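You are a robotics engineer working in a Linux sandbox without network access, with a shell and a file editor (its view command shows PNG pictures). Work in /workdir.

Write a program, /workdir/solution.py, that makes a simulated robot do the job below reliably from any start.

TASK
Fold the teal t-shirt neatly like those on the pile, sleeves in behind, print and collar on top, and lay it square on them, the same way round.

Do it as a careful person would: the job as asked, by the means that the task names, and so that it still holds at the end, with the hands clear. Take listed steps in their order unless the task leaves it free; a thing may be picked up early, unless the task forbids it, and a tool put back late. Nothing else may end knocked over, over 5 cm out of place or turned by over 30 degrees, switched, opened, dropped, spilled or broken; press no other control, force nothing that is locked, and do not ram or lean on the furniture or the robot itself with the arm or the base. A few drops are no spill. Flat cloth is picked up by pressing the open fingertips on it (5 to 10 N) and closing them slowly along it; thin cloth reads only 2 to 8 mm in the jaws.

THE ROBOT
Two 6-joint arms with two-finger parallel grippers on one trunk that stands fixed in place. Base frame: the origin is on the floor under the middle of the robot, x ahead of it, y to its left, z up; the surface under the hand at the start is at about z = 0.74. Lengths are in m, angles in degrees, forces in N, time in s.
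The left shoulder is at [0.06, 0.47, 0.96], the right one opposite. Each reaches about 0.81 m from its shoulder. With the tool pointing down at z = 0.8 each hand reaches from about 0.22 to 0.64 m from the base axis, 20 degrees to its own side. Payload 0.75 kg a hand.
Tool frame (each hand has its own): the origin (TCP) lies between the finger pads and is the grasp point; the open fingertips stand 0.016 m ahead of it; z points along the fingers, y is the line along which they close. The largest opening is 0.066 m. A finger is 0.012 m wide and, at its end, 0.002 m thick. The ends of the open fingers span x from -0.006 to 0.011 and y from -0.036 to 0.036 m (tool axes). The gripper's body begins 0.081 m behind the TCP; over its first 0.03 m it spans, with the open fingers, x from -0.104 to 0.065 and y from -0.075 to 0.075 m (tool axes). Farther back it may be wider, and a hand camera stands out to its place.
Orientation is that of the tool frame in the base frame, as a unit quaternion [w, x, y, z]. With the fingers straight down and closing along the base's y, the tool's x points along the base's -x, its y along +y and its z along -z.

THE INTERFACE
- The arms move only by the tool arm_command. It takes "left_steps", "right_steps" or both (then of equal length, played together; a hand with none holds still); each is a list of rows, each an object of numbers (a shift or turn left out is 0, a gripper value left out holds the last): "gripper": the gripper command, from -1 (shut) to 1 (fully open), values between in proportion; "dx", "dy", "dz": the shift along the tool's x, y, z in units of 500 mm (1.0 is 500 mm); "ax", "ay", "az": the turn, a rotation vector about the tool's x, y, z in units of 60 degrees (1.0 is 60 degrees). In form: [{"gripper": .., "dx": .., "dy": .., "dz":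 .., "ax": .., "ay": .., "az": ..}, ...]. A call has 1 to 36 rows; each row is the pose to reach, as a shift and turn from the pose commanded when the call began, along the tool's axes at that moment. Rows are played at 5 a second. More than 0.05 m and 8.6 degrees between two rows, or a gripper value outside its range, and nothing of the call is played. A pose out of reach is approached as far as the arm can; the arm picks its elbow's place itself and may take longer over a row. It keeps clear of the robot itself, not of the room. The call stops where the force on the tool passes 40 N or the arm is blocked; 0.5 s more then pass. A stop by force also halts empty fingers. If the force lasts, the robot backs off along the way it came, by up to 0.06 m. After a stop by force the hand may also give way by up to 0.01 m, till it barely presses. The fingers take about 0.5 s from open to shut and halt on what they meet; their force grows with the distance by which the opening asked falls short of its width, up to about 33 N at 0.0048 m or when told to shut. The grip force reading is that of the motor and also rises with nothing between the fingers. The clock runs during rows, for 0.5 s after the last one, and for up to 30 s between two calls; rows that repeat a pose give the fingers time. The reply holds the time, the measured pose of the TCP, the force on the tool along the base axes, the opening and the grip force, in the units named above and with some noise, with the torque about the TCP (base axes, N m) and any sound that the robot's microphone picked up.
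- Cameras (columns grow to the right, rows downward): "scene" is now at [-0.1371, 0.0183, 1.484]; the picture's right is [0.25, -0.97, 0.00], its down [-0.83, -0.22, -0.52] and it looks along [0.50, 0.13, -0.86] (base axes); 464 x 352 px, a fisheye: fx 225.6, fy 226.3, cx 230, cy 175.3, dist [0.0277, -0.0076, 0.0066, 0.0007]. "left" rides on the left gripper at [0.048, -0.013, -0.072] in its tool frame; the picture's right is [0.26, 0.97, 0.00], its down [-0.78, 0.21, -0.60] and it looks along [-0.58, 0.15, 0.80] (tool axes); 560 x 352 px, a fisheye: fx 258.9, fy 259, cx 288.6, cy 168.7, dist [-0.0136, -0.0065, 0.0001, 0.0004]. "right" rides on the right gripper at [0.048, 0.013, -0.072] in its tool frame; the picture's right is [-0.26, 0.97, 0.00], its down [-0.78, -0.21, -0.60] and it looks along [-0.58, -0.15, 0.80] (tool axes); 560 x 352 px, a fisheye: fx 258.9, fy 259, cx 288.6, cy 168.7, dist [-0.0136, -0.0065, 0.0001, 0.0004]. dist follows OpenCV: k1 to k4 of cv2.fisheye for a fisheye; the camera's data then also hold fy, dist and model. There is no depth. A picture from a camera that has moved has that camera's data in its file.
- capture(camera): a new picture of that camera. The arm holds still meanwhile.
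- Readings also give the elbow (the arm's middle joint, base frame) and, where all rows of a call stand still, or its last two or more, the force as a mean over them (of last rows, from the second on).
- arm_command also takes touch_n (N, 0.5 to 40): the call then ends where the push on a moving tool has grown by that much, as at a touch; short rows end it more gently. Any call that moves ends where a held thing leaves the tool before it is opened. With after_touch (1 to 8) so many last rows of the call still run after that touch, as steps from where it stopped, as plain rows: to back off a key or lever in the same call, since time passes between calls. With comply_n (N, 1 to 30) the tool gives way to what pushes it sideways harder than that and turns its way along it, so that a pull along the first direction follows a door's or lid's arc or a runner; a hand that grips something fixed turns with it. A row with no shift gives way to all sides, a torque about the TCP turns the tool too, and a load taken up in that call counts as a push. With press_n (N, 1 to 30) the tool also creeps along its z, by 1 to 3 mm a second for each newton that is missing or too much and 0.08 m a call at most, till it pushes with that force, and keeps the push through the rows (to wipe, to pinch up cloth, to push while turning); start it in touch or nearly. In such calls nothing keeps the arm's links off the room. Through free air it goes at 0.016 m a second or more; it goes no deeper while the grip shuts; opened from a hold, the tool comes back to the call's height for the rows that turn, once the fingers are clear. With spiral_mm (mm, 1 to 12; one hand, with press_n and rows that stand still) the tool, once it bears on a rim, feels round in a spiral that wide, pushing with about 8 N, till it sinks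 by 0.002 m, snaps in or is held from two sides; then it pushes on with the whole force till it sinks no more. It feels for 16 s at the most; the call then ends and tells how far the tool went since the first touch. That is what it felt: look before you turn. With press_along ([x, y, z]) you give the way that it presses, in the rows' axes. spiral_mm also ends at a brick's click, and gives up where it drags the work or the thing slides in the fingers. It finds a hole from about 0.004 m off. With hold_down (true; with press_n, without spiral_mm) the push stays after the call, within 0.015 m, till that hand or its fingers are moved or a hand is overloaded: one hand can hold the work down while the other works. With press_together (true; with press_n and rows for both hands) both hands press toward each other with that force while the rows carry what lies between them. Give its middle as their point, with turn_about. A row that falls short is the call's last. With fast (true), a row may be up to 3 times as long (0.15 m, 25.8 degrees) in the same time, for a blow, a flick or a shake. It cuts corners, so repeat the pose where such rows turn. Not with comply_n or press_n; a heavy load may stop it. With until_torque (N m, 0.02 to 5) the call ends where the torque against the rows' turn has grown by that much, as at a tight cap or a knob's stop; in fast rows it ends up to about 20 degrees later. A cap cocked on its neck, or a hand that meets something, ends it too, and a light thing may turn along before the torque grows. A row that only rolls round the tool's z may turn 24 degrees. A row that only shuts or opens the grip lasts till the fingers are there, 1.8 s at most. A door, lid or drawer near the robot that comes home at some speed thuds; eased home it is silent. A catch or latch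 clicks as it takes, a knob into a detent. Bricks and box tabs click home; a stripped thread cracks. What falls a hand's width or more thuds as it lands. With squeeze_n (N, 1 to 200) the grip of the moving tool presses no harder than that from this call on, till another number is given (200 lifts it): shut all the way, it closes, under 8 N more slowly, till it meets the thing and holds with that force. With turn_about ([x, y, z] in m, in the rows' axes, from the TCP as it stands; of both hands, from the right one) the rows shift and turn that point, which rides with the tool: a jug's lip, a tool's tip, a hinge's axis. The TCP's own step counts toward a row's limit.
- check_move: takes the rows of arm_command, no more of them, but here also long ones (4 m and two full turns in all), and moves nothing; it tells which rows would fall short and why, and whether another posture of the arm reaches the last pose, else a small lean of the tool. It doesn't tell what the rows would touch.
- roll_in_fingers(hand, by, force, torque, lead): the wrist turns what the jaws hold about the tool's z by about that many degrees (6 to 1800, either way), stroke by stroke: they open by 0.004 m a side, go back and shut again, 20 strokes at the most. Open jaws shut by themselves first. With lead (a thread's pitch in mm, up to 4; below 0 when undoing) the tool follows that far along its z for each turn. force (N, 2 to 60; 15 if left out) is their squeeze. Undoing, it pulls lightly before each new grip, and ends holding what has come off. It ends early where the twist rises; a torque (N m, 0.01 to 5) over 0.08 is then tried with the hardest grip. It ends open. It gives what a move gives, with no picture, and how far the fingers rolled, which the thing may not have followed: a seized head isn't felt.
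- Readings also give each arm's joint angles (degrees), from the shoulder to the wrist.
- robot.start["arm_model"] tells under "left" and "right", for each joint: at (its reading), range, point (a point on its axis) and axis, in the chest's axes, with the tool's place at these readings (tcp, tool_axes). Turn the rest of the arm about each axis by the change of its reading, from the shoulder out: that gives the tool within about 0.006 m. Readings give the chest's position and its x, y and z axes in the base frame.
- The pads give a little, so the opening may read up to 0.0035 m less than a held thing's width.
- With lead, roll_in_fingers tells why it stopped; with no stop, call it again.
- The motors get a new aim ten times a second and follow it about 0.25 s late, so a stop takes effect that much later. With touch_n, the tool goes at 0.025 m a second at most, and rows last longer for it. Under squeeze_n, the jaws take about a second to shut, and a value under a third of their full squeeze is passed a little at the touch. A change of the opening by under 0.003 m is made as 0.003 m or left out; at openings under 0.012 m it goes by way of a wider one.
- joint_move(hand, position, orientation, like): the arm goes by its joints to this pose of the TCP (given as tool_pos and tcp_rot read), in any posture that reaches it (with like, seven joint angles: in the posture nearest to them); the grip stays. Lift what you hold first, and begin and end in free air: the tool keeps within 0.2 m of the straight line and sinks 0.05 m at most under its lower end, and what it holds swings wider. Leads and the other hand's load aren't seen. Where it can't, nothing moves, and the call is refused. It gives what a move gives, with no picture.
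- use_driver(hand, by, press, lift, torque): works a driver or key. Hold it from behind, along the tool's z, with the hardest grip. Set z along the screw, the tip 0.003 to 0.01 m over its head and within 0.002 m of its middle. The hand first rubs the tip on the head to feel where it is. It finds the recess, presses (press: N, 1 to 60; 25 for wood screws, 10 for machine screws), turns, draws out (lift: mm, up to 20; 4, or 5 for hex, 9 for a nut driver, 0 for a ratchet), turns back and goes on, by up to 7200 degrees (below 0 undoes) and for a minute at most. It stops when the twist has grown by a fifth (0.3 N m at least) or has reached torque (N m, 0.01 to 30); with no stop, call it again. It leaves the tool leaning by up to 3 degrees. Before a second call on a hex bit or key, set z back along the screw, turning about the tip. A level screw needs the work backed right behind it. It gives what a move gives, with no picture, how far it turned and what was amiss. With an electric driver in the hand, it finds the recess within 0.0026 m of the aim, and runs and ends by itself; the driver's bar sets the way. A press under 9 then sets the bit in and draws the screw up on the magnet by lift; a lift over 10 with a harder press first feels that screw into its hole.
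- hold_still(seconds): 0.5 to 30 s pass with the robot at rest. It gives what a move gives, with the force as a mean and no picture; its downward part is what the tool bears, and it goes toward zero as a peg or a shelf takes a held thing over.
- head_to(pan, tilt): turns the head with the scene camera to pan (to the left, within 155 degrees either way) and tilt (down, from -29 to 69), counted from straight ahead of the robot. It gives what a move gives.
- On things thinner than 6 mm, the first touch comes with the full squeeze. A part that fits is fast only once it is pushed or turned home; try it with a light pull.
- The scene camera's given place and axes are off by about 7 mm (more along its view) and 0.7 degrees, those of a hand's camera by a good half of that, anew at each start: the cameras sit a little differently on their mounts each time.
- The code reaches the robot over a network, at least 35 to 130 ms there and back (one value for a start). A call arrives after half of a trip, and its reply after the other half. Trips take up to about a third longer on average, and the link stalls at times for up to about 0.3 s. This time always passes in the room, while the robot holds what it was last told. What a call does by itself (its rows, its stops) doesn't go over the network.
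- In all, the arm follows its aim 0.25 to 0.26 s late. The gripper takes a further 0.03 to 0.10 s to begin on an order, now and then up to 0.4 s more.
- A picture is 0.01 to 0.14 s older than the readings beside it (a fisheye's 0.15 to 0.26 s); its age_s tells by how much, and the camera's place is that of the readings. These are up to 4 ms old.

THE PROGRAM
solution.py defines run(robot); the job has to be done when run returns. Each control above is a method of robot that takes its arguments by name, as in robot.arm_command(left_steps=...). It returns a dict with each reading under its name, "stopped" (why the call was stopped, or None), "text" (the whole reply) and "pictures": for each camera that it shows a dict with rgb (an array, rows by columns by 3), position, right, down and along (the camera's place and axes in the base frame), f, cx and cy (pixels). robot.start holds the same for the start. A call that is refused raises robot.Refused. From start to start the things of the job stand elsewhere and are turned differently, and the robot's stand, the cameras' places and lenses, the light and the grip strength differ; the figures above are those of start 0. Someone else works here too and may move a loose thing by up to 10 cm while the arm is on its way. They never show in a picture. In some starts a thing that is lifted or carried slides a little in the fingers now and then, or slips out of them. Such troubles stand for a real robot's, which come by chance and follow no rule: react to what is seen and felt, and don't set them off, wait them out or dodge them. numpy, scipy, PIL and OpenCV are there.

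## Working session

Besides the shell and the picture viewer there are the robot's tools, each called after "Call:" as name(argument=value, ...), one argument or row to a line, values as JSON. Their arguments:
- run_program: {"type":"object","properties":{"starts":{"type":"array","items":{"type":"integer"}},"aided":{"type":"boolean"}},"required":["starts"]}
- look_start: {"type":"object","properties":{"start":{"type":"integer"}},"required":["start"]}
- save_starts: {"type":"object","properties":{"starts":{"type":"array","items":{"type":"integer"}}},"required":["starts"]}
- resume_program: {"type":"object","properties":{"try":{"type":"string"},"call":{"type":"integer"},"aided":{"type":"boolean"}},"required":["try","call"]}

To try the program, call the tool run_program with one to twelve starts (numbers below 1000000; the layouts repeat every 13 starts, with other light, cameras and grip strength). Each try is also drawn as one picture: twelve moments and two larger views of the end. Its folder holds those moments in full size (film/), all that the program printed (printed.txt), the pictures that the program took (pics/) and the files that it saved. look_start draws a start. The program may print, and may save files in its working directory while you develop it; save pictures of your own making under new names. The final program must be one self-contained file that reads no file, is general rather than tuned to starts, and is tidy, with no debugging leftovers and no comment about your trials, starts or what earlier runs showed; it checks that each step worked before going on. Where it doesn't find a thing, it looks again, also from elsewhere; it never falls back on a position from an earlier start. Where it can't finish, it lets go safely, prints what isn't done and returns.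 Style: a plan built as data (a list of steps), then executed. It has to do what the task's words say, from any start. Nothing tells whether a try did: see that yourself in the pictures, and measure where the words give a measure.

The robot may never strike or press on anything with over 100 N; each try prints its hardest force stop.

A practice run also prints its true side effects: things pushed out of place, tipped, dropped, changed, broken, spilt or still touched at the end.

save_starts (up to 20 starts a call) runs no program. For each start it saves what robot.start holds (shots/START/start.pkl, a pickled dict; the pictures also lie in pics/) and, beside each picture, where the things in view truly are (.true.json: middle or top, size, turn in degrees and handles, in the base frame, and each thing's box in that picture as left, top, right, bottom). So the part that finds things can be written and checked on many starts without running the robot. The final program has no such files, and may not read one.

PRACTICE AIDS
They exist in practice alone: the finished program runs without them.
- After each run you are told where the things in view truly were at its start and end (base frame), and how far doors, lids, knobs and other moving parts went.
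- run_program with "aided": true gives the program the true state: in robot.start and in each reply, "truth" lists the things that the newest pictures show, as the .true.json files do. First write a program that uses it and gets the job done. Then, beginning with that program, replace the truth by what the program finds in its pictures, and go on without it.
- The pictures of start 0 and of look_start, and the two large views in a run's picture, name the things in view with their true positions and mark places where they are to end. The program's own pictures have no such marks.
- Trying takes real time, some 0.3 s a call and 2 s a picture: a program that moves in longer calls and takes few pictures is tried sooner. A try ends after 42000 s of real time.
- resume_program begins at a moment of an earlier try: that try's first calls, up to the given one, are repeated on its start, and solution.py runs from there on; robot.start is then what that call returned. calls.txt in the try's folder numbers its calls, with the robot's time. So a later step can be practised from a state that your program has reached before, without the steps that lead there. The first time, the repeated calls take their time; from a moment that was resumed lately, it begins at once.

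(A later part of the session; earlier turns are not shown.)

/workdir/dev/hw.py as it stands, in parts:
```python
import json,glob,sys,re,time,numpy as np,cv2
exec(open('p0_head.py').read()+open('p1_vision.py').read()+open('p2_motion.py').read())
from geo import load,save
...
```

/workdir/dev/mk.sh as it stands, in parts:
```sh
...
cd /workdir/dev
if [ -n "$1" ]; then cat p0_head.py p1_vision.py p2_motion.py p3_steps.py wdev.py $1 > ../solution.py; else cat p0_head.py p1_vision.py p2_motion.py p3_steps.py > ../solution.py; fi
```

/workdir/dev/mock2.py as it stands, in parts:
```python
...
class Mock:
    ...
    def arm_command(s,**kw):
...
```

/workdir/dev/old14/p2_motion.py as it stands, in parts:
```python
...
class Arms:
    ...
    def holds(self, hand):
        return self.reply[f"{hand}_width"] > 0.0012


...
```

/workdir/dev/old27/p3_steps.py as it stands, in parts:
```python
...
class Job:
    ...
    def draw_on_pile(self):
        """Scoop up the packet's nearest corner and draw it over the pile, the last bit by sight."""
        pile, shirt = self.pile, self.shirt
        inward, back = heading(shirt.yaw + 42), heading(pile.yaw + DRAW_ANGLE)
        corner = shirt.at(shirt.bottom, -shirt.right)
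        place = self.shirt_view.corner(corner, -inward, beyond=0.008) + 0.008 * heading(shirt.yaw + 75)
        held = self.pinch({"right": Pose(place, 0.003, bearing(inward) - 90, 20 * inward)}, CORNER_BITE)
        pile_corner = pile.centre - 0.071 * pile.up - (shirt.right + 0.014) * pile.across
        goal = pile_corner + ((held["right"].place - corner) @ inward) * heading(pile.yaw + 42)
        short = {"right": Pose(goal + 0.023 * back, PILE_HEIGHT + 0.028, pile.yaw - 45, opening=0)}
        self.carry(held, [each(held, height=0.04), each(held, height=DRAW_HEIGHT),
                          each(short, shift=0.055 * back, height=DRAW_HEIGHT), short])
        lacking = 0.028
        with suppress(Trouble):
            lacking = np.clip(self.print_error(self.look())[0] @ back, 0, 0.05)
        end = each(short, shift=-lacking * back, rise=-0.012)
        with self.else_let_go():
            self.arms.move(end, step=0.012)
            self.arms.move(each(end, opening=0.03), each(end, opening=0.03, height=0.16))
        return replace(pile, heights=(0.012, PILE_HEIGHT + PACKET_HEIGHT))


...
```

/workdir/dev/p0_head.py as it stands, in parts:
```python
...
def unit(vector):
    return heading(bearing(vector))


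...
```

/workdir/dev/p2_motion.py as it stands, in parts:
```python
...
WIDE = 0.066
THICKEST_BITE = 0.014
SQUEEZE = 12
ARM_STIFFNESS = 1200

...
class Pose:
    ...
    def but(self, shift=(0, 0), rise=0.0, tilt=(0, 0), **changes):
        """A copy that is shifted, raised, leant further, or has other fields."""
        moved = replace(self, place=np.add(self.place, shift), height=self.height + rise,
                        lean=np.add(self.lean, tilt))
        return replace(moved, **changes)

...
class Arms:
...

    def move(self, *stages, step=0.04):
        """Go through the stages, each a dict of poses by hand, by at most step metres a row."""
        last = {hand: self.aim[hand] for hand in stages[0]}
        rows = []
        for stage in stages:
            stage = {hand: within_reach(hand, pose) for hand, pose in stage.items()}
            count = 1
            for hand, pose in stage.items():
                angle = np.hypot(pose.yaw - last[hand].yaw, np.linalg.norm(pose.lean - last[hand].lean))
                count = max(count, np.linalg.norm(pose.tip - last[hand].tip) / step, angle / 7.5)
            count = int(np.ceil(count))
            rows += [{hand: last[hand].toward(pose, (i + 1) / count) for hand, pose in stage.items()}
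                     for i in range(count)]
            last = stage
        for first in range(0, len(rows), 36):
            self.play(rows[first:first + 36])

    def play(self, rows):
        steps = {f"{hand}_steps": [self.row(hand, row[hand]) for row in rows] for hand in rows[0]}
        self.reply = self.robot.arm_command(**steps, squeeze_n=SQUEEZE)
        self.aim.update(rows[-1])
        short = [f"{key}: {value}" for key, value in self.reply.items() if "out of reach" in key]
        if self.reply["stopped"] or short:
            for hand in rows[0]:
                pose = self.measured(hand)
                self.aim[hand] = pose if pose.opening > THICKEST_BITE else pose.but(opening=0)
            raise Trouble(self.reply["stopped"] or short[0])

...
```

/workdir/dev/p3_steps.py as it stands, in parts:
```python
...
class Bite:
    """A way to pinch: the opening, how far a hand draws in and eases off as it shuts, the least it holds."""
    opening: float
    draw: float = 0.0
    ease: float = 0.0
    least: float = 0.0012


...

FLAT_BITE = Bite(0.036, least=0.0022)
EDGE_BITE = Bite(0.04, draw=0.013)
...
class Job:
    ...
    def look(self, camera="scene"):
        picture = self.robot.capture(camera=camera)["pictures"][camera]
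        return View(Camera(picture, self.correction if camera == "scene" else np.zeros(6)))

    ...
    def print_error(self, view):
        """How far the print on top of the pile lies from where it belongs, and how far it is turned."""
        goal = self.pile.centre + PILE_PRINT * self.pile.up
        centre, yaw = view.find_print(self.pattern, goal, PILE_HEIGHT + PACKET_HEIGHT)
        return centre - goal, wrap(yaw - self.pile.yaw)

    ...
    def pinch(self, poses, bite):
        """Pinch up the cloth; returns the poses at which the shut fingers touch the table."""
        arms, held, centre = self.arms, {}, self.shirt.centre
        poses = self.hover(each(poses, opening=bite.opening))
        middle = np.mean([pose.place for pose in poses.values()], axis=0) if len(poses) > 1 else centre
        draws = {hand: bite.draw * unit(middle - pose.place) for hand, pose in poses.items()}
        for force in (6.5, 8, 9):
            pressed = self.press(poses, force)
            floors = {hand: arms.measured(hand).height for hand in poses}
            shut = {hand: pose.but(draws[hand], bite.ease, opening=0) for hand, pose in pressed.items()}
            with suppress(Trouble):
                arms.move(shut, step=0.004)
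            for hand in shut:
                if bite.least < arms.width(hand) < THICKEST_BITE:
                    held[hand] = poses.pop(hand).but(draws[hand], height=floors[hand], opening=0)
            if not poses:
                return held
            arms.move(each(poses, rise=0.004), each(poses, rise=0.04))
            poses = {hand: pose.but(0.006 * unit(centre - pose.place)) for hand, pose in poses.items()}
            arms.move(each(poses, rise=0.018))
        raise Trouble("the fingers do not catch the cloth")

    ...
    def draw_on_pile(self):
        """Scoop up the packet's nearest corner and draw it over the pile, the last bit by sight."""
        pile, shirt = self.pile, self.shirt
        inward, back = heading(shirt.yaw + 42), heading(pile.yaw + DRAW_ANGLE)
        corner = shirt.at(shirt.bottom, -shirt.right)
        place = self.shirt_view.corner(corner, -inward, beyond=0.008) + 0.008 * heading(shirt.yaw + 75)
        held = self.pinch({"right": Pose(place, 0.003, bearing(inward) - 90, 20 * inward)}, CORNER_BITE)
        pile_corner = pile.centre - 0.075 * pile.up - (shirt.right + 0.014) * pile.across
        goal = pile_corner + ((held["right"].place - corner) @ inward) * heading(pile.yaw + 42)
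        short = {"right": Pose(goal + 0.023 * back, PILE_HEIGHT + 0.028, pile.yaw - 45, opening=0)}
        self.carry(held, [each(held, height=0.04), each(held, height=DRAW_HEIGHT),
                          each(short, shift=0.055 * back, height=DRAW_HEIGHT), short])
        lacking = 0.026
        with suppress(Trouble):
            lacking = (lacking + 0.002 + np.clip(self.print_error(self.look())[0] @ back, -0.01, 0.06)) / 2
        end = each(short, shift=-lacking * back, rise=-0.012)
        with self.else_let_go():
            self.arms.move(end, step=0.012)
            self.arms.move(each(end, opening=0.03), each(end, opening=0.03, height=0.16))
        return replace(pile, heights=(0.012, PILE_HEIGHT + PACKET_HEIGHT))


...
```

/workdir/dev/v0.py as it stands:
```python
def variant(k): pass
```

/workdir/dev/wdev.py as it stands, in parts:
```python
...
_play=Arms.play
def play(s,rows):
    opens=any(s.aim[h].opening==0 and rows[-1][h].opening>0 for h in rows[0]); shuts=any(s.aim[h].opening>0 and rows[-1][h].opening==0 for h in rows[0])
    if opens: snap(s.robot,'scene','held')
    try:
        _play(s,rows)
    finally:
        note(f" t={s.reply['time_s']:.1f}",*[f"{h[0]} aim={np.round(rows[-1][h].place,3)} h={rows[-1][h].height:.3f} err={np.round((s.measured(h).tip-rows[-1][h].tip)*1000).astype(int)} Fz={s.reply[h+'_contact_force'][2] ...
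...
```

```bash
cd /workdir; cat dev/v33.py; ls runs | tail -14; cat runs/033_start364/log.txt | tail -40 | cut -c1-200
```

```text
K=[0]
def variant(k):
    k=min(k,8) if k<10 else k-1
    K[0]=k; globals().update(SQUEEZE=(12,12,18)[k%3])
def trial(job):
    s=job.shirt; arms=job.arms; job.watchful=False
    for i,v in enumerate((0.105,0.055,0.005,-0.045,-0.095)):
        o=(0.026,0.030,0.036,0.044)[(i+K[0])%4]
        p={'right':within_reach('right',Pose(s.at(0.035,v),0,s.yaw,24*s.up,o),level=True)}
        arms.move(each(p,rise=0.04),each(p,rise=0.018)); pr=job.press(p,6.5); t0=arms.reply['time_s']; fz=arms.push('right')
        arms.move(each(pr,opening=0),step=0.004); a=arms.reply; dt=a['time_s']-t0
        arms.move(each(p,opening=0,rise=0.035),step=0.03); b=arms.reply
        arms.move(each(p,opening=0,rise=0.07),step=0.03); c=arms.reply
        note('BITE',SQUEEZE,o,fz,round(dt,1),*[x[k] for x in (a,b,c) for k in ('right_width','right_grasp_force')])
        snap(job.robot,'right','bite')
        arms.move(each(p,opening=0,rise=0.004),each(p,opening=0.05,rise=0.004),each(p,opening=0.05,rise=0.04),step=0.03)
    return s
PLAN[3:]=[Step('trial',trial,{'right':Pose(np.array([0.5,-0.2]),0.15,90)},lambda j,e:None)]
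032_start353
033_start364
033_start365
033_start366
033_start367
033_start368
033_start369
033_start370
033_start371
033_start372
033_start374
033_start375
033_start376
x
 t=51.3 r aim=[ 0.441 -0.131] h=0.070 err=[ -3  -1 -10] Fz=-5.9 w=0.0021 g=11.9
BITE 12 0.036 10.0 2.0 0.0021 21.8 0.0021 11.4 0.0021 11.9
PIC right 3 bite
TOP [ 0.344 -0.401  0.791 12.   ] [ 0.343 -0.392  0.77  14.   ] [ 0.34  -0.399  0.75  11.   ]
PIC scene 7 held
TRUTH [[0.321, -0.178, 0.742], [0.474, -0.179, 0.745], [0.652, 0.077, 0.744], [0.213, 0.119, 0.742]] [0.443, 0.195, 0.742] top 0.814 corners [[0.656, 0.065, 0.744], [0.495, 0.205, 0.747], [0.205, 0.10
TOP [ 0.344 -0.401  0.791 12.   ] [ 0.343 -0.392  0.77  14.   ] [ 0.34  -0.399  0.75  11.   ]
 t=53.8 r aim=[ 0.441 -0.131] h=0.040 err=[-1 -1 -9] Fz=-5.8 w=0.0504 g=0.1
 t=54.9 r aim=[ 0.491 -0.132] h=0.018 err=[-4  1  2] Fz=3.6 w=0.0444 g=0.1
 t=55.9 r aim=[ 0.494 -0.133] h=-0.004 err=[-4  5  5] Fz=7.2 w=0.0441 g=0.0
 t=56.7 r aim=[ 0.494 -0.133] h=-0.006 err=[-2  6  8] Fz=8.5 w=0.0441 g=0.0
 t=57.5 r aim=[ 0.494 -0.133] h=-0.008 err=[-1  6  9] Fz=9.2 w=0.0441 g=0.2
 t=60.7 r aim=[ 0.494 -0.133] h=-0.008 err=[1 6 8] Fz=6.4 w=0.0033 g=11.2
 t=61.7 r aim=[ 0.491 -0.132] h=0.035 err=[-1  1 -8] Fz=-6.2 w=0.0033 g=11.6
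 t=62.7 r aim=[ 0.491 -0.132] h=0.070 err=[ -6  -1 -15] Fz=-7.1 w=0.0033 g=11.8
BITE 12 0.044 9.2 3.2 0.0033 11.2 0.0033 11.6 0.0033 11.8
PIC right 4 bite
TOP [ 0.344 -0.401  0.791 12.   ] [ 0.343 -0.392  0.77  14.   ] [ 0.34  -0.399  0.75  11.   ]
PIC scene 8 held
TRUTH [[0.317, -0.181, 0.742], [0.475, -0.179, 0.809], [0.644, 0.055, 0.744], [0.214, 0.122, 0.742]] [0.448, 0.19, 0.742] top 0.818 corners [[0.647, 0.043, 0.743], [0.5, 0.198, 0.747], [0.206, 0.112, 
TOP [ 0.344 -0.401  0.791 12.   ] [ 0.343 -0.392  0.77  14.   ] [ 0.34  -0.399  0.75  11.   ]
 t=65.1 r aim=[ 0.491 -0.132] h=0.040 err=[ -2   1 -10] Fz=-6.1 w=0.0498 g=0.1
 t=66.3 r aim=[ 0.541 -0.133] h=0.018 err=[-5  3  0] Fz=4.1 w=0.0258 g=0.0
 t=67.3 r aim=[ 0.545 -0.136] h=-0.004 err=[-5  6  3] Fz=7.6 w=0.0252 g=0.0
 t=68.1 r aim=[ 0.545 -0.136] h=-0.007 err=[-4  6  6] Fz=9.7 w=0.0249 g=0.2
 t=69.7 r aim=[ 0.545 -0.136] h=-0.007 err=[0 6 5] Fz=5.7 w=0.0 g=3.5
 t=70.7 r aim=[ 0.541 -0.133] h=0.035 err=[  0   0 -11] Fz=-6.0 w=0.0 g=3.8
 t=71.7 r aim=[ 0.541 -0.133] h=0.070 err=[ -5  -2 -16] Fz=-6.1 w=0.0 g=3.2
BITE 12 0.026 9.7 1.6 0.0 3.5 0.0 3.8 0.0 3.2
PIC right 5 bite
TOP [ 0.344 -0.401  0.791 12.   ] [ 0.343 -0.392  0.77  14.   ] [ 0.34  -0.399  0.75  11.   ]
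PIC scene 9 held
TRUTH [[0.314, -0.182, 0.742], [0.502, -0.182, 0.751], [0.644, 0.055, 0.743], [0.214, 0.122, 0.742]] [0.448, 0.19, 0.742] top 0.779 corners [[0.648, 0.043, 0.743], [0.5, 0.199, 0.745], [0.206, 0.112, 
TOP [ 0.344 -0.401  0.791 12.   ] [ 0.343 -0.392  0.77  14.   ] [ 0.34  -0.399  0.75  11.   ]
 t=74.1 r aim=[ 0.541 -0.133] h=0.040 err=[ -4  -2 -15] Fz=-6.3 w=0.0504 g=0.0
 t=76.4 r aim=[ 0.5 -0.2] h=0.150 err=[ 0 -1 -8] Fz=-2.1 w=0.0393 g=0.0
PIC scene 10 look
TRUTH [[0.314, -0.182, 0.742], [0.502, -0.182, 0.749], [0.644, 0.055, 0.743], [0.214, 0.122, 0.742]] [0.448, 0.19, 0.742] top 0.779 corners [[0.648, 0.043, 0.743], [0.5, 0.199, 0.745], [0.206, 0.112, 
TOP [ 0.344 -0.401  0.791 12.   ] [ 0.343 -0.392  0.77  14.   ] [ 0.34  -0.399  0.75  11.   ]
DONE xy=(0.447,0.026) yaw=89.3 l=0.300 r=0.300 fl=0.000 fr=0.000 len=0.385 | pile xy=(0.326,-0.410) yaw=13.2 l=0.085 r=0.085 fl=0.000 fr=0.000 len=0.180 cor [0.0063 0.0031] dz 0.0021
```

```bash
cd /workdir; grep -h BITE runs/033_*/log.txt | sort -k6,6n | awk '{printf "%s sq o=%s fz=%s dt=%s | %.1f %4.1f -> %.1f %4.1f | T=%.1f %.1f\n",$2,$3,$4,$5,$6*1000,$7,$8*1000,$9,$6*1000+$7/20,$8*1000+$9/20}' | grep -v '| 0.0 '; echo; for r in 020 025 026; do for f in runs/${r}_*/log.txt; do awk '/== flip_over/{f=1} /== fold_side/{f=0} f&&/ t=/{ if ($0 ~ /w=0.00/) {print FILENAME, $0; exit}}' $f | grep -o 'start[0-9]*\|w=[0-9.]*' | tr '\n' ' '; echo; done; done | awk '{printf "%s %s %s; ", $1,$2,$3} END{print ""}'
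```

```text
18 sq o=0.044 fz=8.5 dt=5.6 | 0.6  0.7 -> 0.3  0.1 | T=0.6 0.3
18 sq o=0.026 fz=10.3 dt=1.3 | 1.2 25.8 -> 1.5 16.2 | T=2.5 2.3
12 sq o=0.026 fz=11.3 dt=2.2 | 1.5 15.4 -> 1.5 15.2 | T=2.3 2.3
12 sq o=0.026 fz=13.0 dt=2.2 | 1.6 20.9 -> 1.4 21.0 | T=2.6 2.5
18 sq o=0.03 fz=8.7 dt=1.8 | 1.9 26.3 -> 2.1 16.0 | T=3.2 2.9
18 sq o=0.044 fz=11.9 dt=2.0 | 1.9 25.5 -> 2.1 16.0 | T=3.2 2.9
12 sq o=0.03 fz=10.3 dt=2.4 | 2.1 11.5 -> 2.1 11.8 | T=2.7 2.7
12 sq o=0.03 fz=9.1 dt=2.4 | 2.1 18.1 -> 2.1 17.9 | T=3.0 3.0
12 sq o=0.036 fz=10.0 dt=2.0 | 2.1 21.8 -> 2.1 11.4 | T=3.2 2.7
18 sq o=0.044 fz=9.0 dt=2.9 | 2.1 17.0 -> 2.1 17.0 | T=3.0 3.0
12 sq o=0.026 fz=9.0 dt=2.7 | 2.2 14.1 -> 2.2 13.7 | T=2.9 2.9
12 sq o=0.03 fz=10.3 dt=2.8 | 2.2 11.9 -> 2.2 12.1 | T=2.8 2.8
12 sq o=0.036 fz=10.0 dt=3.0 | 2.2 12.2 -> 2.2 12.7 | T=2.8 2.8
18 sq o=0.026 fz=9.4 dt=2.2 | 2.2 16.6 -> 2.2 16.8 | T=3.0 3.0
18 sq o=0.03 fz=8.4 dt=2.4 | 2.2 17.1 -> 2.2 16.6 | T=3.1 3.0
18 sq o=0.036 fz=8.7 dt=2.6 | 2.2 16.6 -> 2.2 16.5 | T=3.0 3.0
12 sq o=0.026 fz=11.6 dt=2.2 | 2.3 15.4 -> 2.1 15.1 | T=3.1 2.9
12 sq o=0.036 fz=10.2 dt=3.5 | 2.3 13.1 -> 2.3 12.9 | T=3.0 2.9
12 sq o=0.044 fz=11.5 dt=4.2 | 2.3 14.7 -> 2.3 13.4 | T=3.0 3.0
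12 sq o=0.03 fz=13.9 dt=2.8 | 2.4 14.2 -> 2.4 13.8 | T=3.1 3.1
18 sq o=0.026 fz=8.5 dt=1.7 | 2.5 26.2 -> 2.7 16.1 | T=3.8 3.5
12 sq o=0.026 fz=11.4 dt=2.5 | 2.6 12.6 -> 2.6 11.7 | T=3.2 3.2
12 sq o=0.026 fz=11.1 dt=1.8 | 2.7 21.8 -> 3.3 12.2 | T=3.8 3.9
18 sq o=0.03 fz=12.9 dt=1.6 | 2.7 26.4 -> 3.0 16.4 | T=4.0 3.8
12 sq o=0.03 fz=11.8 dt=3.1 | 2.8 14.7 -> 2.6 14.5 | T=3.5 3.3
12 sq o=0.026 fz=11.2 dt=2.0 | 3.1 30.0 -> 3.7 14.1 | T=4.6 4.4
18 sq o=0.03 fz=10.2 dt=2.5 | 3.1 17.4 -> 3.1 17.8 | T=4.0 4.0
18 sq o=0.044 fz=10.7 dt=2.7 | 3.2 16.6 -> 3.2 16.3 | T=4.0 4.0
12 sq o=0.044 fz=13.5 dt=3.5 | 3.3 12.6 -> 3.3 11.9 | T=3.9 3.9
12 sq o=0.044 fz=9.2 dt=3.2 | 3.3 11.2 -> 3.3 11.6 | T=3.9 3.9
18 sq o=0.036 fz=11.1 dt=1.8 | 3.3 25.5 -> 3.3 16.3 | T=4.6 4.1
18 sq o=0.044 fz=9.9 dt=3.2 | 3.3 15.9 -> 3.3 16.0 | T=4.1 4.1
12 sq o=0.03 fz=13.5 dt=2.4 | 3.4 33.1 -> 4.0 13.1 | T=5.1 4.7
12 sq o=0.036 fz=12.3 dt=3.4 | 3.4 13.8 -> 3.4 14.1 | T=4.1 4.1
12 sq o=0.036 fz=9.8 dt=2.9 | 3.4 13.0 -> 3.4 13.0 | T=4.0 4.0
12 sq o=0.044 fz=11.0 dt=4.1 | 3.4 14.4 -> 3.4 14.2 | T=4.1 4.1
12 sq o=0.044 fz=11.3 dt=3.4 | 3.4 13.1 -> 3.4 12.8 | T=4.1 4.0
12 sq o=0.044 fz=12.1 dt=3.3 | 3.4 13.8 -> 3.4 13.7 | T=4.1 4.1
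12 sq o=0.044 fz=14.0 dt=4.2 | 3.4 14.5 -> 3.4 13.9 | T=4.1 4.1
12 sq o=0.044 fz=9.7 dt=3.4 | 3.4 12.5 -> 3.4 12.4 | T=4.0 4.0
12 sq o=0.036 fz=9.1 dt=3.0 | 3.5 15.4 -> 3.5 13.5 | T=4.3 4.2
18 sq o=0.036 fz=10.0 dt=2.8 | 3.6 17.8 -> 3.6 17.4 | T=4.5 4.5
12 sq o=0.03 fz=12.2 dt=2.3 | 3.7 12.5 -> 3.7 12.6 | T=4.3 4.3
18 sq o=0.036 fz=10.6 dt=1.8 | 3.8 17.9 -> 3.8 17.2 | T=4.7 4.7
12 sq o=0.03 fz=11.3 dt=3.3 | 4.0 13.6 -> 4.0 12.6 | T=4.7 4.6
12 sq o=0.036 fz=9.2 dt=3.5 | 4.0 14.0 -> 4.0 13.5 | T=4.7 4.7
12 sq o=0.036 fz=11.1 dt=2.9 | 4.1 11.9 -> 4.1 11.4 | T=4.7 4.7
12 sq o=0.044 fz=9.0 dt=3.6 | 4.2 14.5 -> 4.2 13.7 | T=4.9 4.9

start143 w=0.0029 w=0.0029; start144 w=0.0029 w=0.0029; start145 w=0.003 w=0.0033; start146 w=0.0034 w=0.0073; start147 w=0.0032 w=0.0061; start148 w=0.0032 w=0.0035; start149 w=0.003 w=0.0043; start150 w=0.0046 w=0.0035; start151 w=0.0031 w=0.0031; start153 w=0.0033 w=0.0024; start154 w=0.0042 w=0.0035; start155 w=0.0027 w=0.0032; start325 w=0.0032 w=0.0032; start326 w=0.0034 w=0.0034; start327 w=0.0029 w=0.0029; start328 w=0.0056 w=0.0049; start329 w=0.0028 w=0.0053; start330 w=0.004 w=0.0061; start331 w=0.0042 w=0.0034; start332 w=0.0029 w=0.0069; start334 w=0.0064 w=0.0048; start335 w=0.0073 w=0.0057; start336 w=0.003 w=0.0029; start337 w=0.0029 w=0.003; start338 w=0.0034 w=0.0034; start339 w=0.0039 w=0.0037; start340 w=0.003 w=0.0059; start341 w=0.0036 w=0.004; start342 w=0.0034 w=0.0031; start343 w=0.0035 w=0.0058; start344 w=0.0037 w=0.0042; start345 w=0.003 w=0.0037; start346 w=0.0055 w=0.0039; start348 w=0.0043 w=0.0047; start349 w=0.0026 w=0.0031; start350 w=0.0026 w=0.0054; 
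```

```bash
cd /workdir/dev && python3 - <<'E'
import re
p=open('p2_motion.py').read()
p=p.replace("SQUEEZE = 12\n","")
p=p.replace("def move(self, *stages, step=0.04):","def move(self, *stages, step=0.04, **options):")
p=p.replace("self.play(rows[first:first + 36])","self.play(rows[first:first + 36], **options)")
p=p.replace("def play(self, rows):","def play(self, rows, **options):")
p=p.replace("arm_command(**steps, squeeze_n=SQUEEZE)","arm_command(**steps, **options)")
open('p2_motion.py','w').write(p)
p=open('p3_steps.py').read()
p=p.replace('''    """A way to pinch: the opening, how far a hand draws in and eases off as it shuts, the least it holds."""
    opening: float
    draw: float = 0.0
    ease: float = 0.0
    least: float = 0.0012
''','''    """A way to pinch: the opening, how far a hand draws in and eases off as it shuts, and the squeeze.

    Fingers that read less than the least width hold too few layers of the cloth.
    """
    opening: float
    draw: float = 0.0
    ease: float = 0.0
    squeeze: float = 200
    least: float = 0.0012
''')
p=p.replace("FLAT_BITE = Bite(0.036, least=0.0022)","FLAT_BITE = Bite(0.038, squeeze=12, least=0.0026)")
p=p.replace("arms.move(shut, step=0.004)","arms.move(shut, step=0.004, squeeze_n=bite.squeeze)")
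p=p.replace('''            poses = {hand: pose.but(0.006 * unit(centre - pose.place)) for hand, pose in poses.items()}
''','''            poses = {hand: pose.but(0.006 * unit(centre - pose.place), opening=min(pose.opening + 0.006, WIDE))
                     for hand, pose in poses.items()}
''')
p=p.replace('''        lacking = 0.026
        with suppress(Trouble):
            lacking = (lacking + 0.002 + np.clip(self.print_error(self.look())[0] @ back, -0.01, 0.06)) / 2
''','''        lacking = 0.028
        with suppress(Trouble):
            seen = np.clip(self.print_error(self.look())[0] @ back, -0.01, 0.06)
            lacking = (lacking + seen) / 2
''')
open('p3_steps.py','w').write(p)
p=open('wdev.py').read()
p=p.replace("def play(s,rows):","def play(s,rows,**o):").replace("_play(s,rows)","_play(s,rows,**o)")
open('wdev.py','w').write(p)
E
awk 'length>110{print FILENAME": "FNR}' p0_head.py p1_vision.py p2_motion.py p3_steps.py; grep -n "def arm_command" -A6 mock2.py mock.py | head -30; cat ou.py; cat ends.txt | tail -3
```

```text
p3_steps.py: 276
mock2.py:15:    def arm_command(s,**kw):
mock2.py-16-        s.n+=1; s.t+=0.6+0.2*max(len(v) for k,v in kw.items() if k.endswith('steps'))
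mock2.py-17-        for h in ('left','right'):
mock2.py-18-            if h+'_steps' not in kw: continue
mock2.py-19-            p0,R0=s.c[h]; pp,Rp=p0,R0; msg=None
mock2.py-20-            for i,r in enumerate(kw[h+'_steps']):
mock2.py-21-                p=p0+R0@np.array([r['dx'],r['dy'],r['dz']])*0.5; R=R0@Rot.from_rotvec(np.array([r['ax'],r['ay'],r['az']])*np.radians(60)).as_matrix()
--
mock.py:12:    def arm_command(s,**kw):
mock.py-13-        s.n+=1; s.t+=0.6+0.2*max(len(v) for k,v in kw.items() if k.endswith('steps'))
mock.py-14-        for h in ('left','right'):
mock.py-15-            if h+'_steps' not in kw: continue
mock.py-16-            p0,R0=s.c[h]; pp,Rp=p0,R0; msg=None
mock.py-17-            for i,r in enumerate(kw[h+'_steps']):
mock.py-18-                p=p0+R0@np.array([r['dx'],r['dy'],r['dz']])*0.5; R=R0@Rot.from_rotvec(np.array([r['ax'],r['ay'],r['az']])*np.radians(60)).as_matrix()
import sys,glob,os,re,json
from geo import *
from an import runs,mm
from scipy.ndimage import binary_fill_holes
# ou.py RUN cols: overhead picture of unaided runs in the pile's axes; ends.txt holds the true middle and neck
PILES={0:(0.344,-0.401,-78),1:(0.348,-0.386,-84),2:(0.357,-0.362,-79),3:(0.453,-0.484,-112),4:(0.367,-0.467,-102),5:(0.38,-0.409,-60),6:(0.366,-0.437,-110),7:(0.346,-0.446,-72),8:(0.363,-0.419,-71),9:(0.321,-0.411,-86),10:(0.351,-0.337,-114),11:(0.517,-0.494,-90),12:(0.337,-0.327,-72)}
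E={int(l.split()[0]):np.array(l.split()[1:],float) for l in open('ends.txt')}
cols=int(sys.argv[2]); res=float(os.environ.get('RES',0.00075)); h=0.135; ims=[]
def rect(c,ctr,a,z,res,h):
    u=np.array([np.cos(a),np.sin(a),0]); v=np.array([-u[1],u[0],0]); g=np.arange(h,-h,-res)
    uv=project(c,np.array([*ctr,z])+g[:,None,None]*u+g[None,:,None]*v).astype(np.float32); return cv2.remap(c['rgb'],uv[...,0],uv[...,1],cv2.INTER_CUBIC),g
def teal(im):
    f=cv2.GaussianBlur(im.astype(np.float32),(0,0),1); m=binary_fill_holes((f[...,1]>1.25*f[...,0]+3)&(f[...,2]>1.15*f[...,0]))
    n,l,st,_=cv2.connectedComponentsWithStats(m.astype(np.uint8)); return l==1+np.argmax(st[1:,4])
for r in [r for p in sys.argv[1].split(',') for r in runs(p)]:
    s=int(r.split('start')[1]); fs=sorted(glob.glob(r+'/pics/*_right.png'))
    if len(fs)<2 or (os.environ.get('S') and str(s) not in os.environ['S'].split(',')): continue
    x,y,a=PILES[s%13]; a=np.radians(a+90); R=np.array([[np.cos(a),np.sin(a)],[-np.sin(a),np.cos(a)]]); c=load(fs[-1])
    mid,neck=R@(E[s][:2]-[x,y]),R@(E[s][2:]-[x,y])
    im,g=rect(c,(x,y),a,0.808,0.001,0.17); m=teal(im); cen=g[np.argwhere(m)].mean(0)
    ctr=np.array([x,y])+R.T@(cen-0.8*mid-[0.006,0])
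    im,g=rect(c,ctr,a,0.808,res,h); m=teal(im); im=np.clip(im*(205/np.percentile(im,97)),0,255).astype(np.uint8)
    px=lambda u,v:(int((h-v)/res),int((h-u)/res))
    cv2.rectangle(im,px(0.0995,0.09),px(-0.0995,-0.09),(255,0,0),1); cv2.circle(im,px(*neck),3,(255,0,255),-1)
    cv2.putText(im,str(s),(3,14),0,0.5,(120,0,0)); ims.append(im)
    us=g[m.sum(1)*res>0.004]; vs=g[m.sum(0)*res>0.004]; (_,_),sz,an=cv2.minAreaRect(np.argwhere(m).astype(np.float32))
    print(s,'mid',mm(mid),'neck',mm(neck),'edges out by: top,bottom,left,right',mm([us.max()-.0995,-us.min()-.0995,vs.max()-.09,-vs.min()-.09]),'box',mm(np.sort(sz)*res))
while len(ims)%cols: ims.append(ims[0]*0)
save('/workdir/dev/t.png',np.vstack([np.hstack(ims[i:i+cols]) for i in range(0,len(ims),cols)]))
361 0.35 -0.338 0.442 -0.371
362 0.519 -0.495 0.614 -0.509
363 0.33 -0.32 0.427 -0.293
```

```bash
cd /workdir/dev && python3 - <<'E'
p=open('p3_steps.py').read()
old='''            poses = {hand: pose.but(0.006 * unit(centre - pose.place), opening=min(pose.opening + 0.006, WIDE))
                     for hand, pose in poses.items()}
'''
new='''            for hand, pose in poses.items():
                poses[hand] = pose.but(0.006 * unit(centre - pose.place), opening=min(wider, WIDE))
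'''
assert old in p
new='''            wider = min(bite.opening + 0.008, WIDE)
            poses = {hand: pose.but(0.006 * unit(centre - pose.place), opening=wider)
                     for hand, pose in poses.items()}
'''
p=p.replace(old,new)
open('p3_steps.py','w').write(p)
E
awk 'length>110{print FILENAME": "FNR}' p0_head.py p1_vision.py p2_motion.py p3_steps.py; sed -n 1,60p mock2.py | cut -c1-220; ./mk.sh v0.py; python3 mock2.py 0 1 2 3 4 5 6 7 8 10 11 12 | sort -u | cut -c1-170 | grep -v ' 6[89]\., ' | head; ./mk.sh; python3 -c "import ast;ast.parse(open('/workdir/solution.py').read())"; mkdir -p old34; cp p?_*.py old34/
```

```text
import sys,pickle,json,os,numpy as np
from scipy.spatial.transform import Rotation as Rot
L={}; exec(open('/workdir/dev/lib0.py').read(),L)
G={'__name__':'__main__'}; exec(compile(open('/workdir/solution.py').read(),'sol','exec'),G)
if not os.environ.get('V'): G['note']=lambda *a:None
SEEN=set(); FLOOR=[0.745]
class Mock:
    class Refused(Exception): pass
    def __init__(s,k):
        s.k=k; s.start=pickle.load(open(f'/workdir/shots/{k}/start.pkl','rb')); s.tr=json.load(open(f'/workdir/shots/{k}/pics/000_scene.true.json'))['things']; s.start['truth']=s.tr
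        s.st=dict(s.start); s.st['stopped']=None; s.n=0; s.t=0; s.q={}
        s.c={h:(np.array(s.st[h+'_tool_pos']),L['quat_R'](s.st[h+'_tcp_rot'])) for h in ('left','right')}
    def head_to(s,**k): return s.st
    def capture(s,**k): return dict(s.st,truth=s.tr)
    def arm_command(s,**kw):
        s.n+=1; s.t+=0.6+0.2*max(len(v) for k,v in kw.items() if k.endswith('steps'))
        for h in ('left','right'):
            if h+'_steps' not in kw: continue
            p0,R0=s.c[h]; pp,Rp=p0,R0; msg=None
            for i,r in enumerate(kw[h+'_steps']):
                p=p0+R0@np.array([r['dx'],r['dy'],r['dz']])*0.5; R=R0@Rot.from_rotvec(np.array([r['ax'],r['ay'],r['az']])*np.radians(60)).as_matrix()
                dv=np.degrees(Rot.from_matrix(Rp.T@R).as_rotvec()); dp=np.linalg.norm(p-pp)
                if dp>0.05 or np.linalg.norm(dv)>8.6: msg=('step',dp,dv)
                q=L['ik'](h,p,R)
                if q is None: msg=('far',np.round(p,3))
                elif (q<L['LO']+2).any() or (q>L['HI']-2).any() or (h in s.q and abs(q-s.q[h]).max()>45): msg=('limit',np.round(p,3),np.round(q))
                if q is not None: s.q[h]=q
                pp,Rp=p,R
            if msg and (s.k,h,sys._getframe(4).f_lineno) not in SEEN:
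                SEEN.add((s.k,h,sys._getframe(4).f_lineno))
                f=sys._getframe(); ls=[]
                while f:
                    if f.f_code.co_filename=='sol' and f.f_code.co_name not in('play','move','run'): ls.append(f'{f.f_code.co_name}:{f.f_lineno}')
                    f=f.f_back
                print(s.k,h,msg,[l for l in ls if l[:2]!='g:'])
            s.c[h]=(p,R); s.st[h+'_tool_pos']=list(p); s.st[h+'_tcp_rot']=list(np.roll(Rot.from_matrix(R).as_quat(),1)); s.st[h+'_contact_force']=[0,0,max(0,(FLOOR[0]-(p+R@[0.0025,0,0.016])[2])*1000)]; s.st[h+'_width']=m
        return dict(s.st)
J=G['Job']; View=G['View']; Cam=G['Camera']; cache={}
def look(j):
    if j.robot.k not in cache: cache[j.robot.k]=View(Cam(j.robot.start['pictures']['scene'],np.zeros(6)))
    return cache[j.robot.k]
def see_shirt(j,e): j.shirt=e.moved(e.centre,91 if 80<e.yaw<100 else e.yaw)
sp=J.see_pile
J.look=look; J.see_shirt=see_shirt; J.see_pile=lambda j: j.pile or sp(j); View.corner=View.edge=lambda s,n,d,**k:n; J.error=(np.array([0.01,0.01]),-8); J.shirt_view=property(lambda j:j.view,lambda j,v:None); _fp=View.fin
G['PLAN'][:]=[G['replace'](s,check=see_shirt) if s.check.__name__ in ('see_shirt','see_turned','see_smooth','see_on_pile') else s for s in G['PLAN']]
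View.change_since=lambda s,e:0; View.shortfall=lambda s,sh,v:0.05+0.01*v*float(os.environ.get('SIDE',-1))
_co=J.carry_out
def co(j,step):
    FLOOR[0]=0.815 if 'square' in step.action.__name__ else 0.745
    return _co(j,step)
J.carry_out=co
os.chdir('/tmp'); P0={k:v for k,v in G.items() if k.isupper() and k not in('JOBS','SPOT','STEP')}
for k in map(int,sys.argv[1:]):
    G.update(P0); m=Mock(k); G['print']=lambda t:'lies folded' in t or print(k,t); G['run'](m); print(k,'time',round(m.t),end='; ')
0 time 125; 1 time 118; 2 time 117; 3 time 118; 4 time 116; 5 time 122; 6 time 117; 7 time 119; 8 time 117; 10 time 116; 11 time 118; 12 time 117; 
```

Call:
run_program(
  starts=[377,378,379,380,381,382,383,384,385,387,388,389],
)

```text
start 377: the program ran to its end; ended at 127 s after 74 calls; force stops 0; side effects: none; picture: runs/034_start377/film.png
truly, at the start (base frame, m): teal t-shirt middle [0.423, 0.035, 0.742], its own corners (two of the hem, then the upper outer ends) [[0.192, 0.142, 0.742], [0.252, -0.153, 0.742], [0.567, -0.171, 0.743], [0.476, 0.28, 0.743]], the middle of its top edge [0.599, 0.07, 0.742], 100% lying open; folded teal t-shirt middle [0.344, -0.401, 0.791], turned -78.0 degrees; folded teal t-shirt middle [0.343, -0.392, 0.77], turned -76.0 degrees; folded teal t-shirt middle [0.34, -0.399, 0.75], turned -79.0 degrees
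truly, at the end (base frame, m): teal t-shirt middle [0.34, -0.408, 0.814], its own corners (two of the hem, then the upper outer ends) [[0.421, -0.373, 0.809], [0.408, -0.416, 0.818], [0.329, -0.418, 0.808], [0.38, -0.446, 0.82]], the middle of its top edge [0.434, -0.39, 0.803], 26% lying open; folded teal t-shirt middle [0.344, -0.401, 0.791], turned -78.0 degrees; folded teal t-shirt middle [0.343, -0.392, 0.77], turned -76.0 degrees; folded teal t-shirt middle [0.34, -0.399, 0.75], turned -79.0 degrees
The shirt lies folded on the pile.

start 378: the program ran to its end; ended at 144 s after 88 calls; force stops 0; side effects: none; picture: runs/034_start378/film.png
truly, at the start (base frame, m): teal t-shirt middle [0.453, 0.061, 0.742], its own corners (two of the hem, then the upper outer ends) [[0.244, 0.206, 0.742], [0.252, -0.095, 0.742], [0.56, -0.166, 0.743], [0.547, 0.294, 0.743]], the middle of its top edge [0.633, 0.066, 0.742], 100% lying open; folded teal t-shirt middle [0.348, -0.386, 0.791], turned -84.0 degrees; folded teal t-shirt middle [0.348, -0.378, 0.77], turned -83.0 degrees; folded teal t-shirt middle [0.343, -0.385, 0.75], turned -86.0 degrees
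truly, at the end (base frame, m): teal t-shirt middle [0.344, -0.391, 0.814], its own corners (two of the hem, then the upper outer ends) [[0.422, -0.352, 0.817], [0.423, -0.415, 0.808], [0.352, -0.392, 0.806], [0.361, -0.418, 0.811]], the middle of its top edge [0.437, -0.383, 0.809], 27% lying open; folded teal t-shirt middle [0.348, -0.386, 0.791], turned -84.0 degrees; folded teal t-shirt middle [0.348, -0.378, 0.77], turned -83.0 degrees; folded teal t-shirt middle [0.343, -0.385, 0.75], turned -86.0 degrees
The shirt lies folded on the pile.

start 379: the program ran to its end; ended at 125 s after 72 calls; force stops 0; side effects: none; picture: runs/034_start379/film.png
truly, at the start (base frame, m): teal t-shirt middle [0.423, 0.016, 0.742], its own corners (two of the hem, then the upper outer ends) [[0.241, 0.195, 0.742], [0.198, -0.103, 0.742], [0.49, -0.226, 0.743], [0.556, 0.23, 0.743]], the middle of its top edge [0.601, -0.01, 0.742], 100% lying open; folded teal t-shirt middle [0.357, -0.362, 0.791], turned -79.0 degrees; folded teal t-shirt middle [0.357, -0.353, 0.77], turned -77.0 degrees; folded teal t-shirt middle [0.353, -0.361, 0.75], turned -80.0 degrees
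truly, at the end (base frame, m): teal t-shirt middle [0.366, -0.378, 0.812], its own corners (two of the hem, then the upper outer ends) [[0.452, -0.335, 0.806], [0.406, -0.414, 0.813], [0.372, -0.385, 0.806], [0.405, -0.393, 0.819]], the middle of its top edge [0.462, -0.366, 0.798], 29% lying open; folded teal t-shirt middle [0.357, -0.362, 0.791], turned -79.0 degrees; folded teal t-shirt middle [0.357, -0.353, 0.77], turned -77.0 degrees; folded teal t-shirt middle [0.353, -0.361, 0.75], turned -80.0 degrees
The shirt lies folded on the pile.

start 380: the program ran to its end; ended at 136 s after 74 calls; force stops 0; side effects: none; picture: runs/034_start380/film.png
truly, at the start (base frame, m): teal t-shirt middle [0.474, -0.041, 0.742], its own corners (two of the hem, then the upper outer ends) [[0.275, 0.117, 0.742], [0.263, -0.184, 0.742], [0.566, -0.275, 0.743], [0.583, 0.185, 0.743]], the middle of its top edge [0.654, -0.048, 0.742], 100% lying open; folded teal t-shirt middle [0.453, -0.484, 0.791], turned -112.0 degrees
truly, at the end (base frame, m): teal t-shirt middle [0.443, -0.485, 0.813], its own corners (two of the hem, then the upper outer ends) [[0.542, -0.491, 0.811], [0.507, -0.538, 0.809], [0.449, -0.462, 0.806], [0.448, -0.531, 0.815]], the middle of its top edge [0.529, -0.515, 0.808], 27% lying open; folded teal t-shirt middle [0.453, -0.484, 0.791], turned -112.0 degrees; folded teal t-shirt middle [0.453, -0.48, 0.77], turned -111.0 degrees; folded teal t-shirt middle [0.445, -0.484, 0.75], turned -114.0 degrees
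The shirt lies folded on the pile.

start 381: the program ran to its end; ended at 127 s after 71 calls; force stops 0; side effects: none; picture: runs/034_start381/film.png
truly, at the start (base frame, m): teal t-shirt middle [0.495, -0.087, 0.742], its own corners (two of the hem, then the upper outer ends) [[0.26, 0.01, 0.742], [0.332, -0.282, 0.742], [0.648, -0.286, 0.743], [0.538, 0.161, 0.743]], the middle of its top edge [0.67, -0.044, 0.742], 100% lying open; folded teal t-shirt middle [0.367, -0.467, 0.791], turned -102.0 degrees; folded teal t-shirt middle [0.367, -0.462, 0.77], turned -101.0 degrees; folded teal t-shirt middle [0.36, -0.467, 0.75], turned -104.0 degrees
truly, at the end (base frame, m): teal t-shirt middle [0.364, -0.471, 0.814], its own corners (two of the hem, then the upper outer ends) [[0.438, -0.463, 0.808], [0.405, -0.541, 0.812], [0.373, -0.458, 0.806], [0.398, -0.518, 0.824]], the middle of its top edge [0.457, -0.483, 0.803], 27% lying open; folded teal t-shirt middle [0.367, -0.467, 0.791], turned -102.0 degrees; folded teal t-shirt middle [0.367, -0.462, 0.77], turned -101.0 degrees; folded teal t-shirt middle [0.36, -0.467, 0.75], turned -104.0 degrees
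The shirt lies folded on the pile.

start 382: the program ran to its end; ended at 132 s after 73 calls; force stops 0; side effects: none; picture: runs/034_start382/film.png
truly, at the start (base frame, m): teal t-shirt middle [0.484, 0.015, 0.742], its own corners (two of the hem, then the upper outer ends) [[0.344, 0.227, 0.742], [0.24, -0.056, 0.743], [0.5, -0.236, 0.743], [0.658, 0.197, 0.743]], the middle of its top edge [0.654, -0.047, 0.742], 100% lying open; folded teal t-shirt middle [0.38, -0.409, 0.791], turned -60.0 degrees; folded teal t-shirt middle [0.376, -0.408, 0.77], turned -59.0 degrees; folded teal t-shirt middle [0.375, -0.414, 0.75], turned -61.0 degrees
truly, at the end (base frame, m): teal t-shirt middle [0.379, -0.414, 0.812], its own corners (two of the hem, then the upper outer ends) [[0.439, -0.336, 0.808], [0.483, -0.436, 0.819], [0.363, -0.396, 0.806], [0.422, -0.432, 0.811]], the middle of its top edge [0.461, -0.371, 0.809], 29% lying open; folded teal t-shirt middle [0.38, -0.41, 0.791], turned -60.0 degrees; folded teal t-shirt middle [0.376, -0.408, 0.77], turned -59.0 degrees; folded teal t-shirt middle [0.375, -0.414, 0.75], turned -61.0 degrees
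The shirt lies folded on the pile.

start 383: the program ran to its end; ended at 138 s after 77 calls; force stops 0; side effects: none; picture: runs/034_start383/film.png
truly, at the start (base frame, m): teal t-shirt middle [0.426, -0.061, 0.742], its own corners (two of the hem, then the upper outer ends) [[0.225, 0.095, 0.742], [0.216, -0.206, 0.742], [0.52, -0.294, 0.743], [0.534, 0.166, 0.743]], the middle of its top edge [0.606, -0.067, 0.742], 100% lying open; folded teal t-shirt middle [0.365, -0.437, 0.791], turned -110.0 degrees; folded teal t-shirt middle [0.365, -0.433, 0.77], turned -109.0 degrees; folded teal t-shirt middle [0.357, -0.437, 0.75], turned -111.0 degrees
truly, at the end (base frame, m): teal t-shirt middle [0.352, -0.428, 0.812], its own corners (two of the hem, then the upper outer ends) [[0.429, -0.421, 0.809], [0.404, -0.475, 0.813], [0.385, -0.398, 0.809], [0.376, -0.484, 0.815]], the middle of its top edge [0.456, -0.444, 0.807], 28% lying open; folded teal t-shirt middle [0.365, -0.437, 0.791], turned -110.0 degrees; folded teal t-shirt middle [0.365, -0.433, 0.77], turned -109.0 degrees; folded teal t-shirt middle [0.357, -0.437, 0.75], turned -111.0 degrees
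The shirt lies folded on the pile.

start 384: the program ran to its end; ended at 149 s after 93 calls; force stops 0; side effects: none; picture: runs/034_start384/film.png
truly, at the start (base frame, m): teal t-shirt middle [0.441, -0.047, 0.742], its own corners (two of the hem, then the upper outer ends) [[0.215, 0.069, 0.742], [0.262, -0.228, 0.742], [0.577, -0.259, 0.743], [0.504, 0.196, 0.743]], the middle of its top edge [0.619, -0.019, 0.742], 100% lying open; folded teal t-shirt middle [0.346, -0.446, 0.791], turned -72.0 degrees; folded teal t-shirt middle [0.344, -0.437, 0.77], turned -71.0 degrees; folded teal t-shirt middle [0.341, -0.445, 0.75], turned -73.0 degrees
truly, at the end (base frame, m): teal t-shirt middle [0.328, -0.452, 0.815], its own corners (two of the hem, then the upper outer ends) [[0.398, -0.398, 0.809], [0.393, -0.451, 0.807], [0.344, -0.505, 0.817], [0.361, -0.477, 0.827]], the middle of its top edge [0.413, -0.397, 0.805], 27% lying open; folded teal t-shirt middle [0.346, -0.446, 0.791], turned -72.0 degrees; folded teal t-shirt middle [0.344, -0.437, 0.77], turned -71.0 degrees; folded teal t-shirt middle [0.341, -0.445, 0.75], turned -73.0 degrees
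The shirt lies folded on the pile.

start 385: the program ran to its end; ended at 128 s after 71 calls; force stops 0; side effects: none; picture: runs/034_start385/film.png
truly, at the start (base frame, m): teal t-shirt middle [0.433, -0.077, 0.742], its own corners (two of the hem, then the upper outer ends) [[0.211, 0.048, 0.742], [0.247, -0.251, 0.742], [0.561, -0.293, 0.743], [0.505, 0.164, 0.743]], the middle of its top edge [0.612, -0.055, 0.742], 100% lying open; folded teal t-shirt middle [0.363, -0.419, 0.791], turned -71.0 degrees; folded teal t-shirt middle [0.361, -0.41, 0.77], turned -70.0 degrees; folded teal t-shirt middle [0.358, -0.418, 0.75], turned -72.0 degrees
truly, at the end (base frame, m): teal t-shirt middle [0.356, -0.43, 0.812], its own corners (two of the hem, then the upper outer ends) [[0.412, -0.398, 0.808], [0.426, -0.445, 0.811], [0.371, -0.391, 0.81], [0.411, -0.46, 0.819]], the middle of its top edge [0.453, -0.382, 0.802], 30% lying open; folded teal t-shirt middle [0.363, -0.419, 0.791], turned -71.0 degrees; folded teal t-shirt middle [0.361, -0.41, 0.77], turned -70.0 degrees; folded teal t-shirt middle [0.358, -0.418, 0.75], turned -72.0 degrees
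The shirt lies folded on the pile.

start 387: the program ran to its end; ended at 133 s after 76 calls; force stops 0; side effects: none; picture: runs/034_start387/film.png
truly, at the start (base frame, m): teal t-shirt middle [0.428, 0.04, 0.742], its own corners (two of the hem, then the upper outer ends) [[0.189, 0.127, 0.742], [0.275, -0.162, 0.742], [0.591, -0.152, 0.743], [0.46, 0.29, 0.743]], the middle of its top edge [0.601, 0.092, 0.742], 100% lying open; folded teal t-shirt middle [0.351, -0.337, 0.791], turned -114.0 degrees; folded teal t-shirt middle [0.35, -0.333, 0.77], turned -113.0 degrees; folded teal t-shirt middle [0.342, -0.337, 0.75], turned -116.0 degrees
truly, at the end (base frame, m): teal t-shirt middle [0.344, -0.343, 0.813], its own corners (two of the hem, then the upper outer ends) [[0.438, -0.345, 0.808], [0.38, -0.426, 0.814], [0.334, -0.343, 0.805], [0.364, -0.383, 0.819]], the middle of its top edge [0.435, -0.374, 0.806], 28% lying open; folded teal t-shirt middle [0.351, -0.337, 0.791], turned -114.0 degrees; folded teal t-shirt middle [0.35, -0.333, 0.77], turned -113.0 degrees; folded teal t-shirt middle [0.342, -0.337, 0.75], turned -116.0 degrees
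The shirt lies folded on the pile.

start 388: the program ran to its end; ended at 134 s after 73 calls; force stops 0; side effects: none; picture: runs/034_start388/film.png
truly, at the start (base frame, m): teal t-shirt middle [0.502, -0.089, 0.742], its own corners (two of the hem, then the upper outer ends) [[0.292, 0.056, 0.742], [0.301, -0.245, 0.742], [0.61, -0.316, 0.743], [0.596, 0.144, 0.743]], the middle of its top edge [0.682, -0.084, 0.742], 100% lying open; folded teal t-shirt middle [0.517, -0.494, 0.791], turned -90.0 degrees; folded teal t-shirt middle [0.518, -0.489, 0.77], turned -89.0 degrees; folded teal t-shirt middle [0.513, -0.496, 0.75], turned -92.0 degrees
truly, at the end (base frame, m): teal t-shirt middle [0.51, -0.493, 0.813], its own corners (two of the hem, then the upper outer ends) [[0.612, -0.452, 0.809], [0.598, -0.533, 0.819], [0.497, -0.488, 0.805], [0.53, -0.522, 0.822]], the middle of its top edge [0.593, -0.508, 0.807], 29% lying open; folded teal t-shirt middle [0.517, -0.494, 0.791], turned -90.0 degrees; folded teal t-shirt middle [0.518, -0.489, 0.77], turned -89.0 degrees; folded teal t-shirt middle [0.513, -0.496, 0.75], turned -92.0 degrees
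The shirt lies folded on the pile.

start 389: the program ran to its end; ended at 131 s after 72 calls; force stops 0; side effects: none; picture: runs/034_start389/film.png
truly, at the start (base frame, m): teal t-shirt middle [0.401, 0.07, 0.742], its own corners (two of the hem, then the upper outer ends) [[0.198, 0.224, 0.742], [0.194, -0.077, 0.742], [0.498, -0.162, 0.743], [0.505, 0.298, 0.743]], the middle of its top edge [0.581, 0.067, 0.742], 100% lying open; folded teal t-shirt middle [0.337, -0.327, 0.791], turned -72.0 degrees; folded teal t-shirt middle [0.335, -0.318, 0.77], turned -71.0 degrees; folded teal t-shirt middle [0.332, -0.326, 0.75], turned -73.0 degrees
truly, at the end (base frame, m): teal t-shirt middle [0.333, -0.33, 0.813], its own corners (two of the hem, then the upper outer ends) [[0.396, -0.273, 0.809], [0.4, -0.356, 0.817], [0.347, -0.331, 0.806], [0.38, -0.347, 0.818]], the middle of its top edge [0.425, -0.294, 0.803], 28% lying open; folded teal t-shirt middle [0.337, -0.327, 0.791], turned -72.0 degrees; folded teal t-shirt middle [0.335, -0.318, 0.77], turned -71.0 degrees; folded teal t-shirt middle [0.332, -0.326, 0.75], turned -73.0 degrees
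The shirt lies folded on the pile.
```

```bash
cd /workdir/dev && cat >> ends.txt <<'E'
377 0.34 -0.408 0.434 -0.39
378 0.344 -0.391 0.437 -0.383
379 0.366 -0.378 0.462 -0.366
380 0.443 -0.485 0.529 -0.515
381 0.364 -0.471 0.457 -0.483
382 0.379 -0.414 0.461 -0.371
383 0.352 -0.428 0.456 -0.444
384 0.328 -0.452 0.413 -0.397
385 0.356 -0.43 0.453 -0.382
387 0.344 -0.343 0.435 -0.374
388 0.51 -0.493 0.593 -0.508
389 0.333 -0.33 0.425 -0.294
E
sort -u ends.txt -o ends.txt; python3 ou.py 034 4
```

```text
377 mid [-5 -6] neck [90 -8] edges out by: top,bottom,left,right [ 3 -3 -8  3] box [176 199]
378 mid [-5 -5] neck [89 -6] edges out by: top,bottom,left,right [ 6 -8 -8  5] box [176 201]
379 mid [  6 -17] neck [102 -24] edges out by: top,bottom,left,right [ 23  -9 -10  26] box [195 213]
380 mid [-9 -5] neck [82  0] edges out by: top,bottom,left,right [-1 -6 -8  5] box [177 194]
381 mid [-2 -5] neck [91  3] edges out by: top,bottom,left,right [ 9 -6 -5 11] box [188 202]
382 mid [-3 -4] neck [89 -8] edges out by: top,bottom,left,right [ 6 -9 -1  6] box [183 199]
383 mid [-16   4] neck [87 24] edges out by: top,bottom,left,right [ 2 18 13  5] box [187 204]
384 mid [-19   0] neck [79 26] edges out by: top,bottom,left,right [-11  14  10   4] box [182 195]
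385 mid [-10  -8] neck [97  6] edges out by: top,bottom,left,right [ 6  6 -4  8] box [184 211]
387 mid [-4 -8] neck [92  0] edges out by: top,bottom,left,right [ 5 -6 -1 12] box [187 197]
388 mid [-7  1] neck [ 76 -14] edges out by: top,bottom,left,right [-4 -3  4  7] box [187 188]
389 mid [-5 -2] neck [94  4] edges out by: top,bottom,left,right [ 7 -2  5  5] box [190 205]
```

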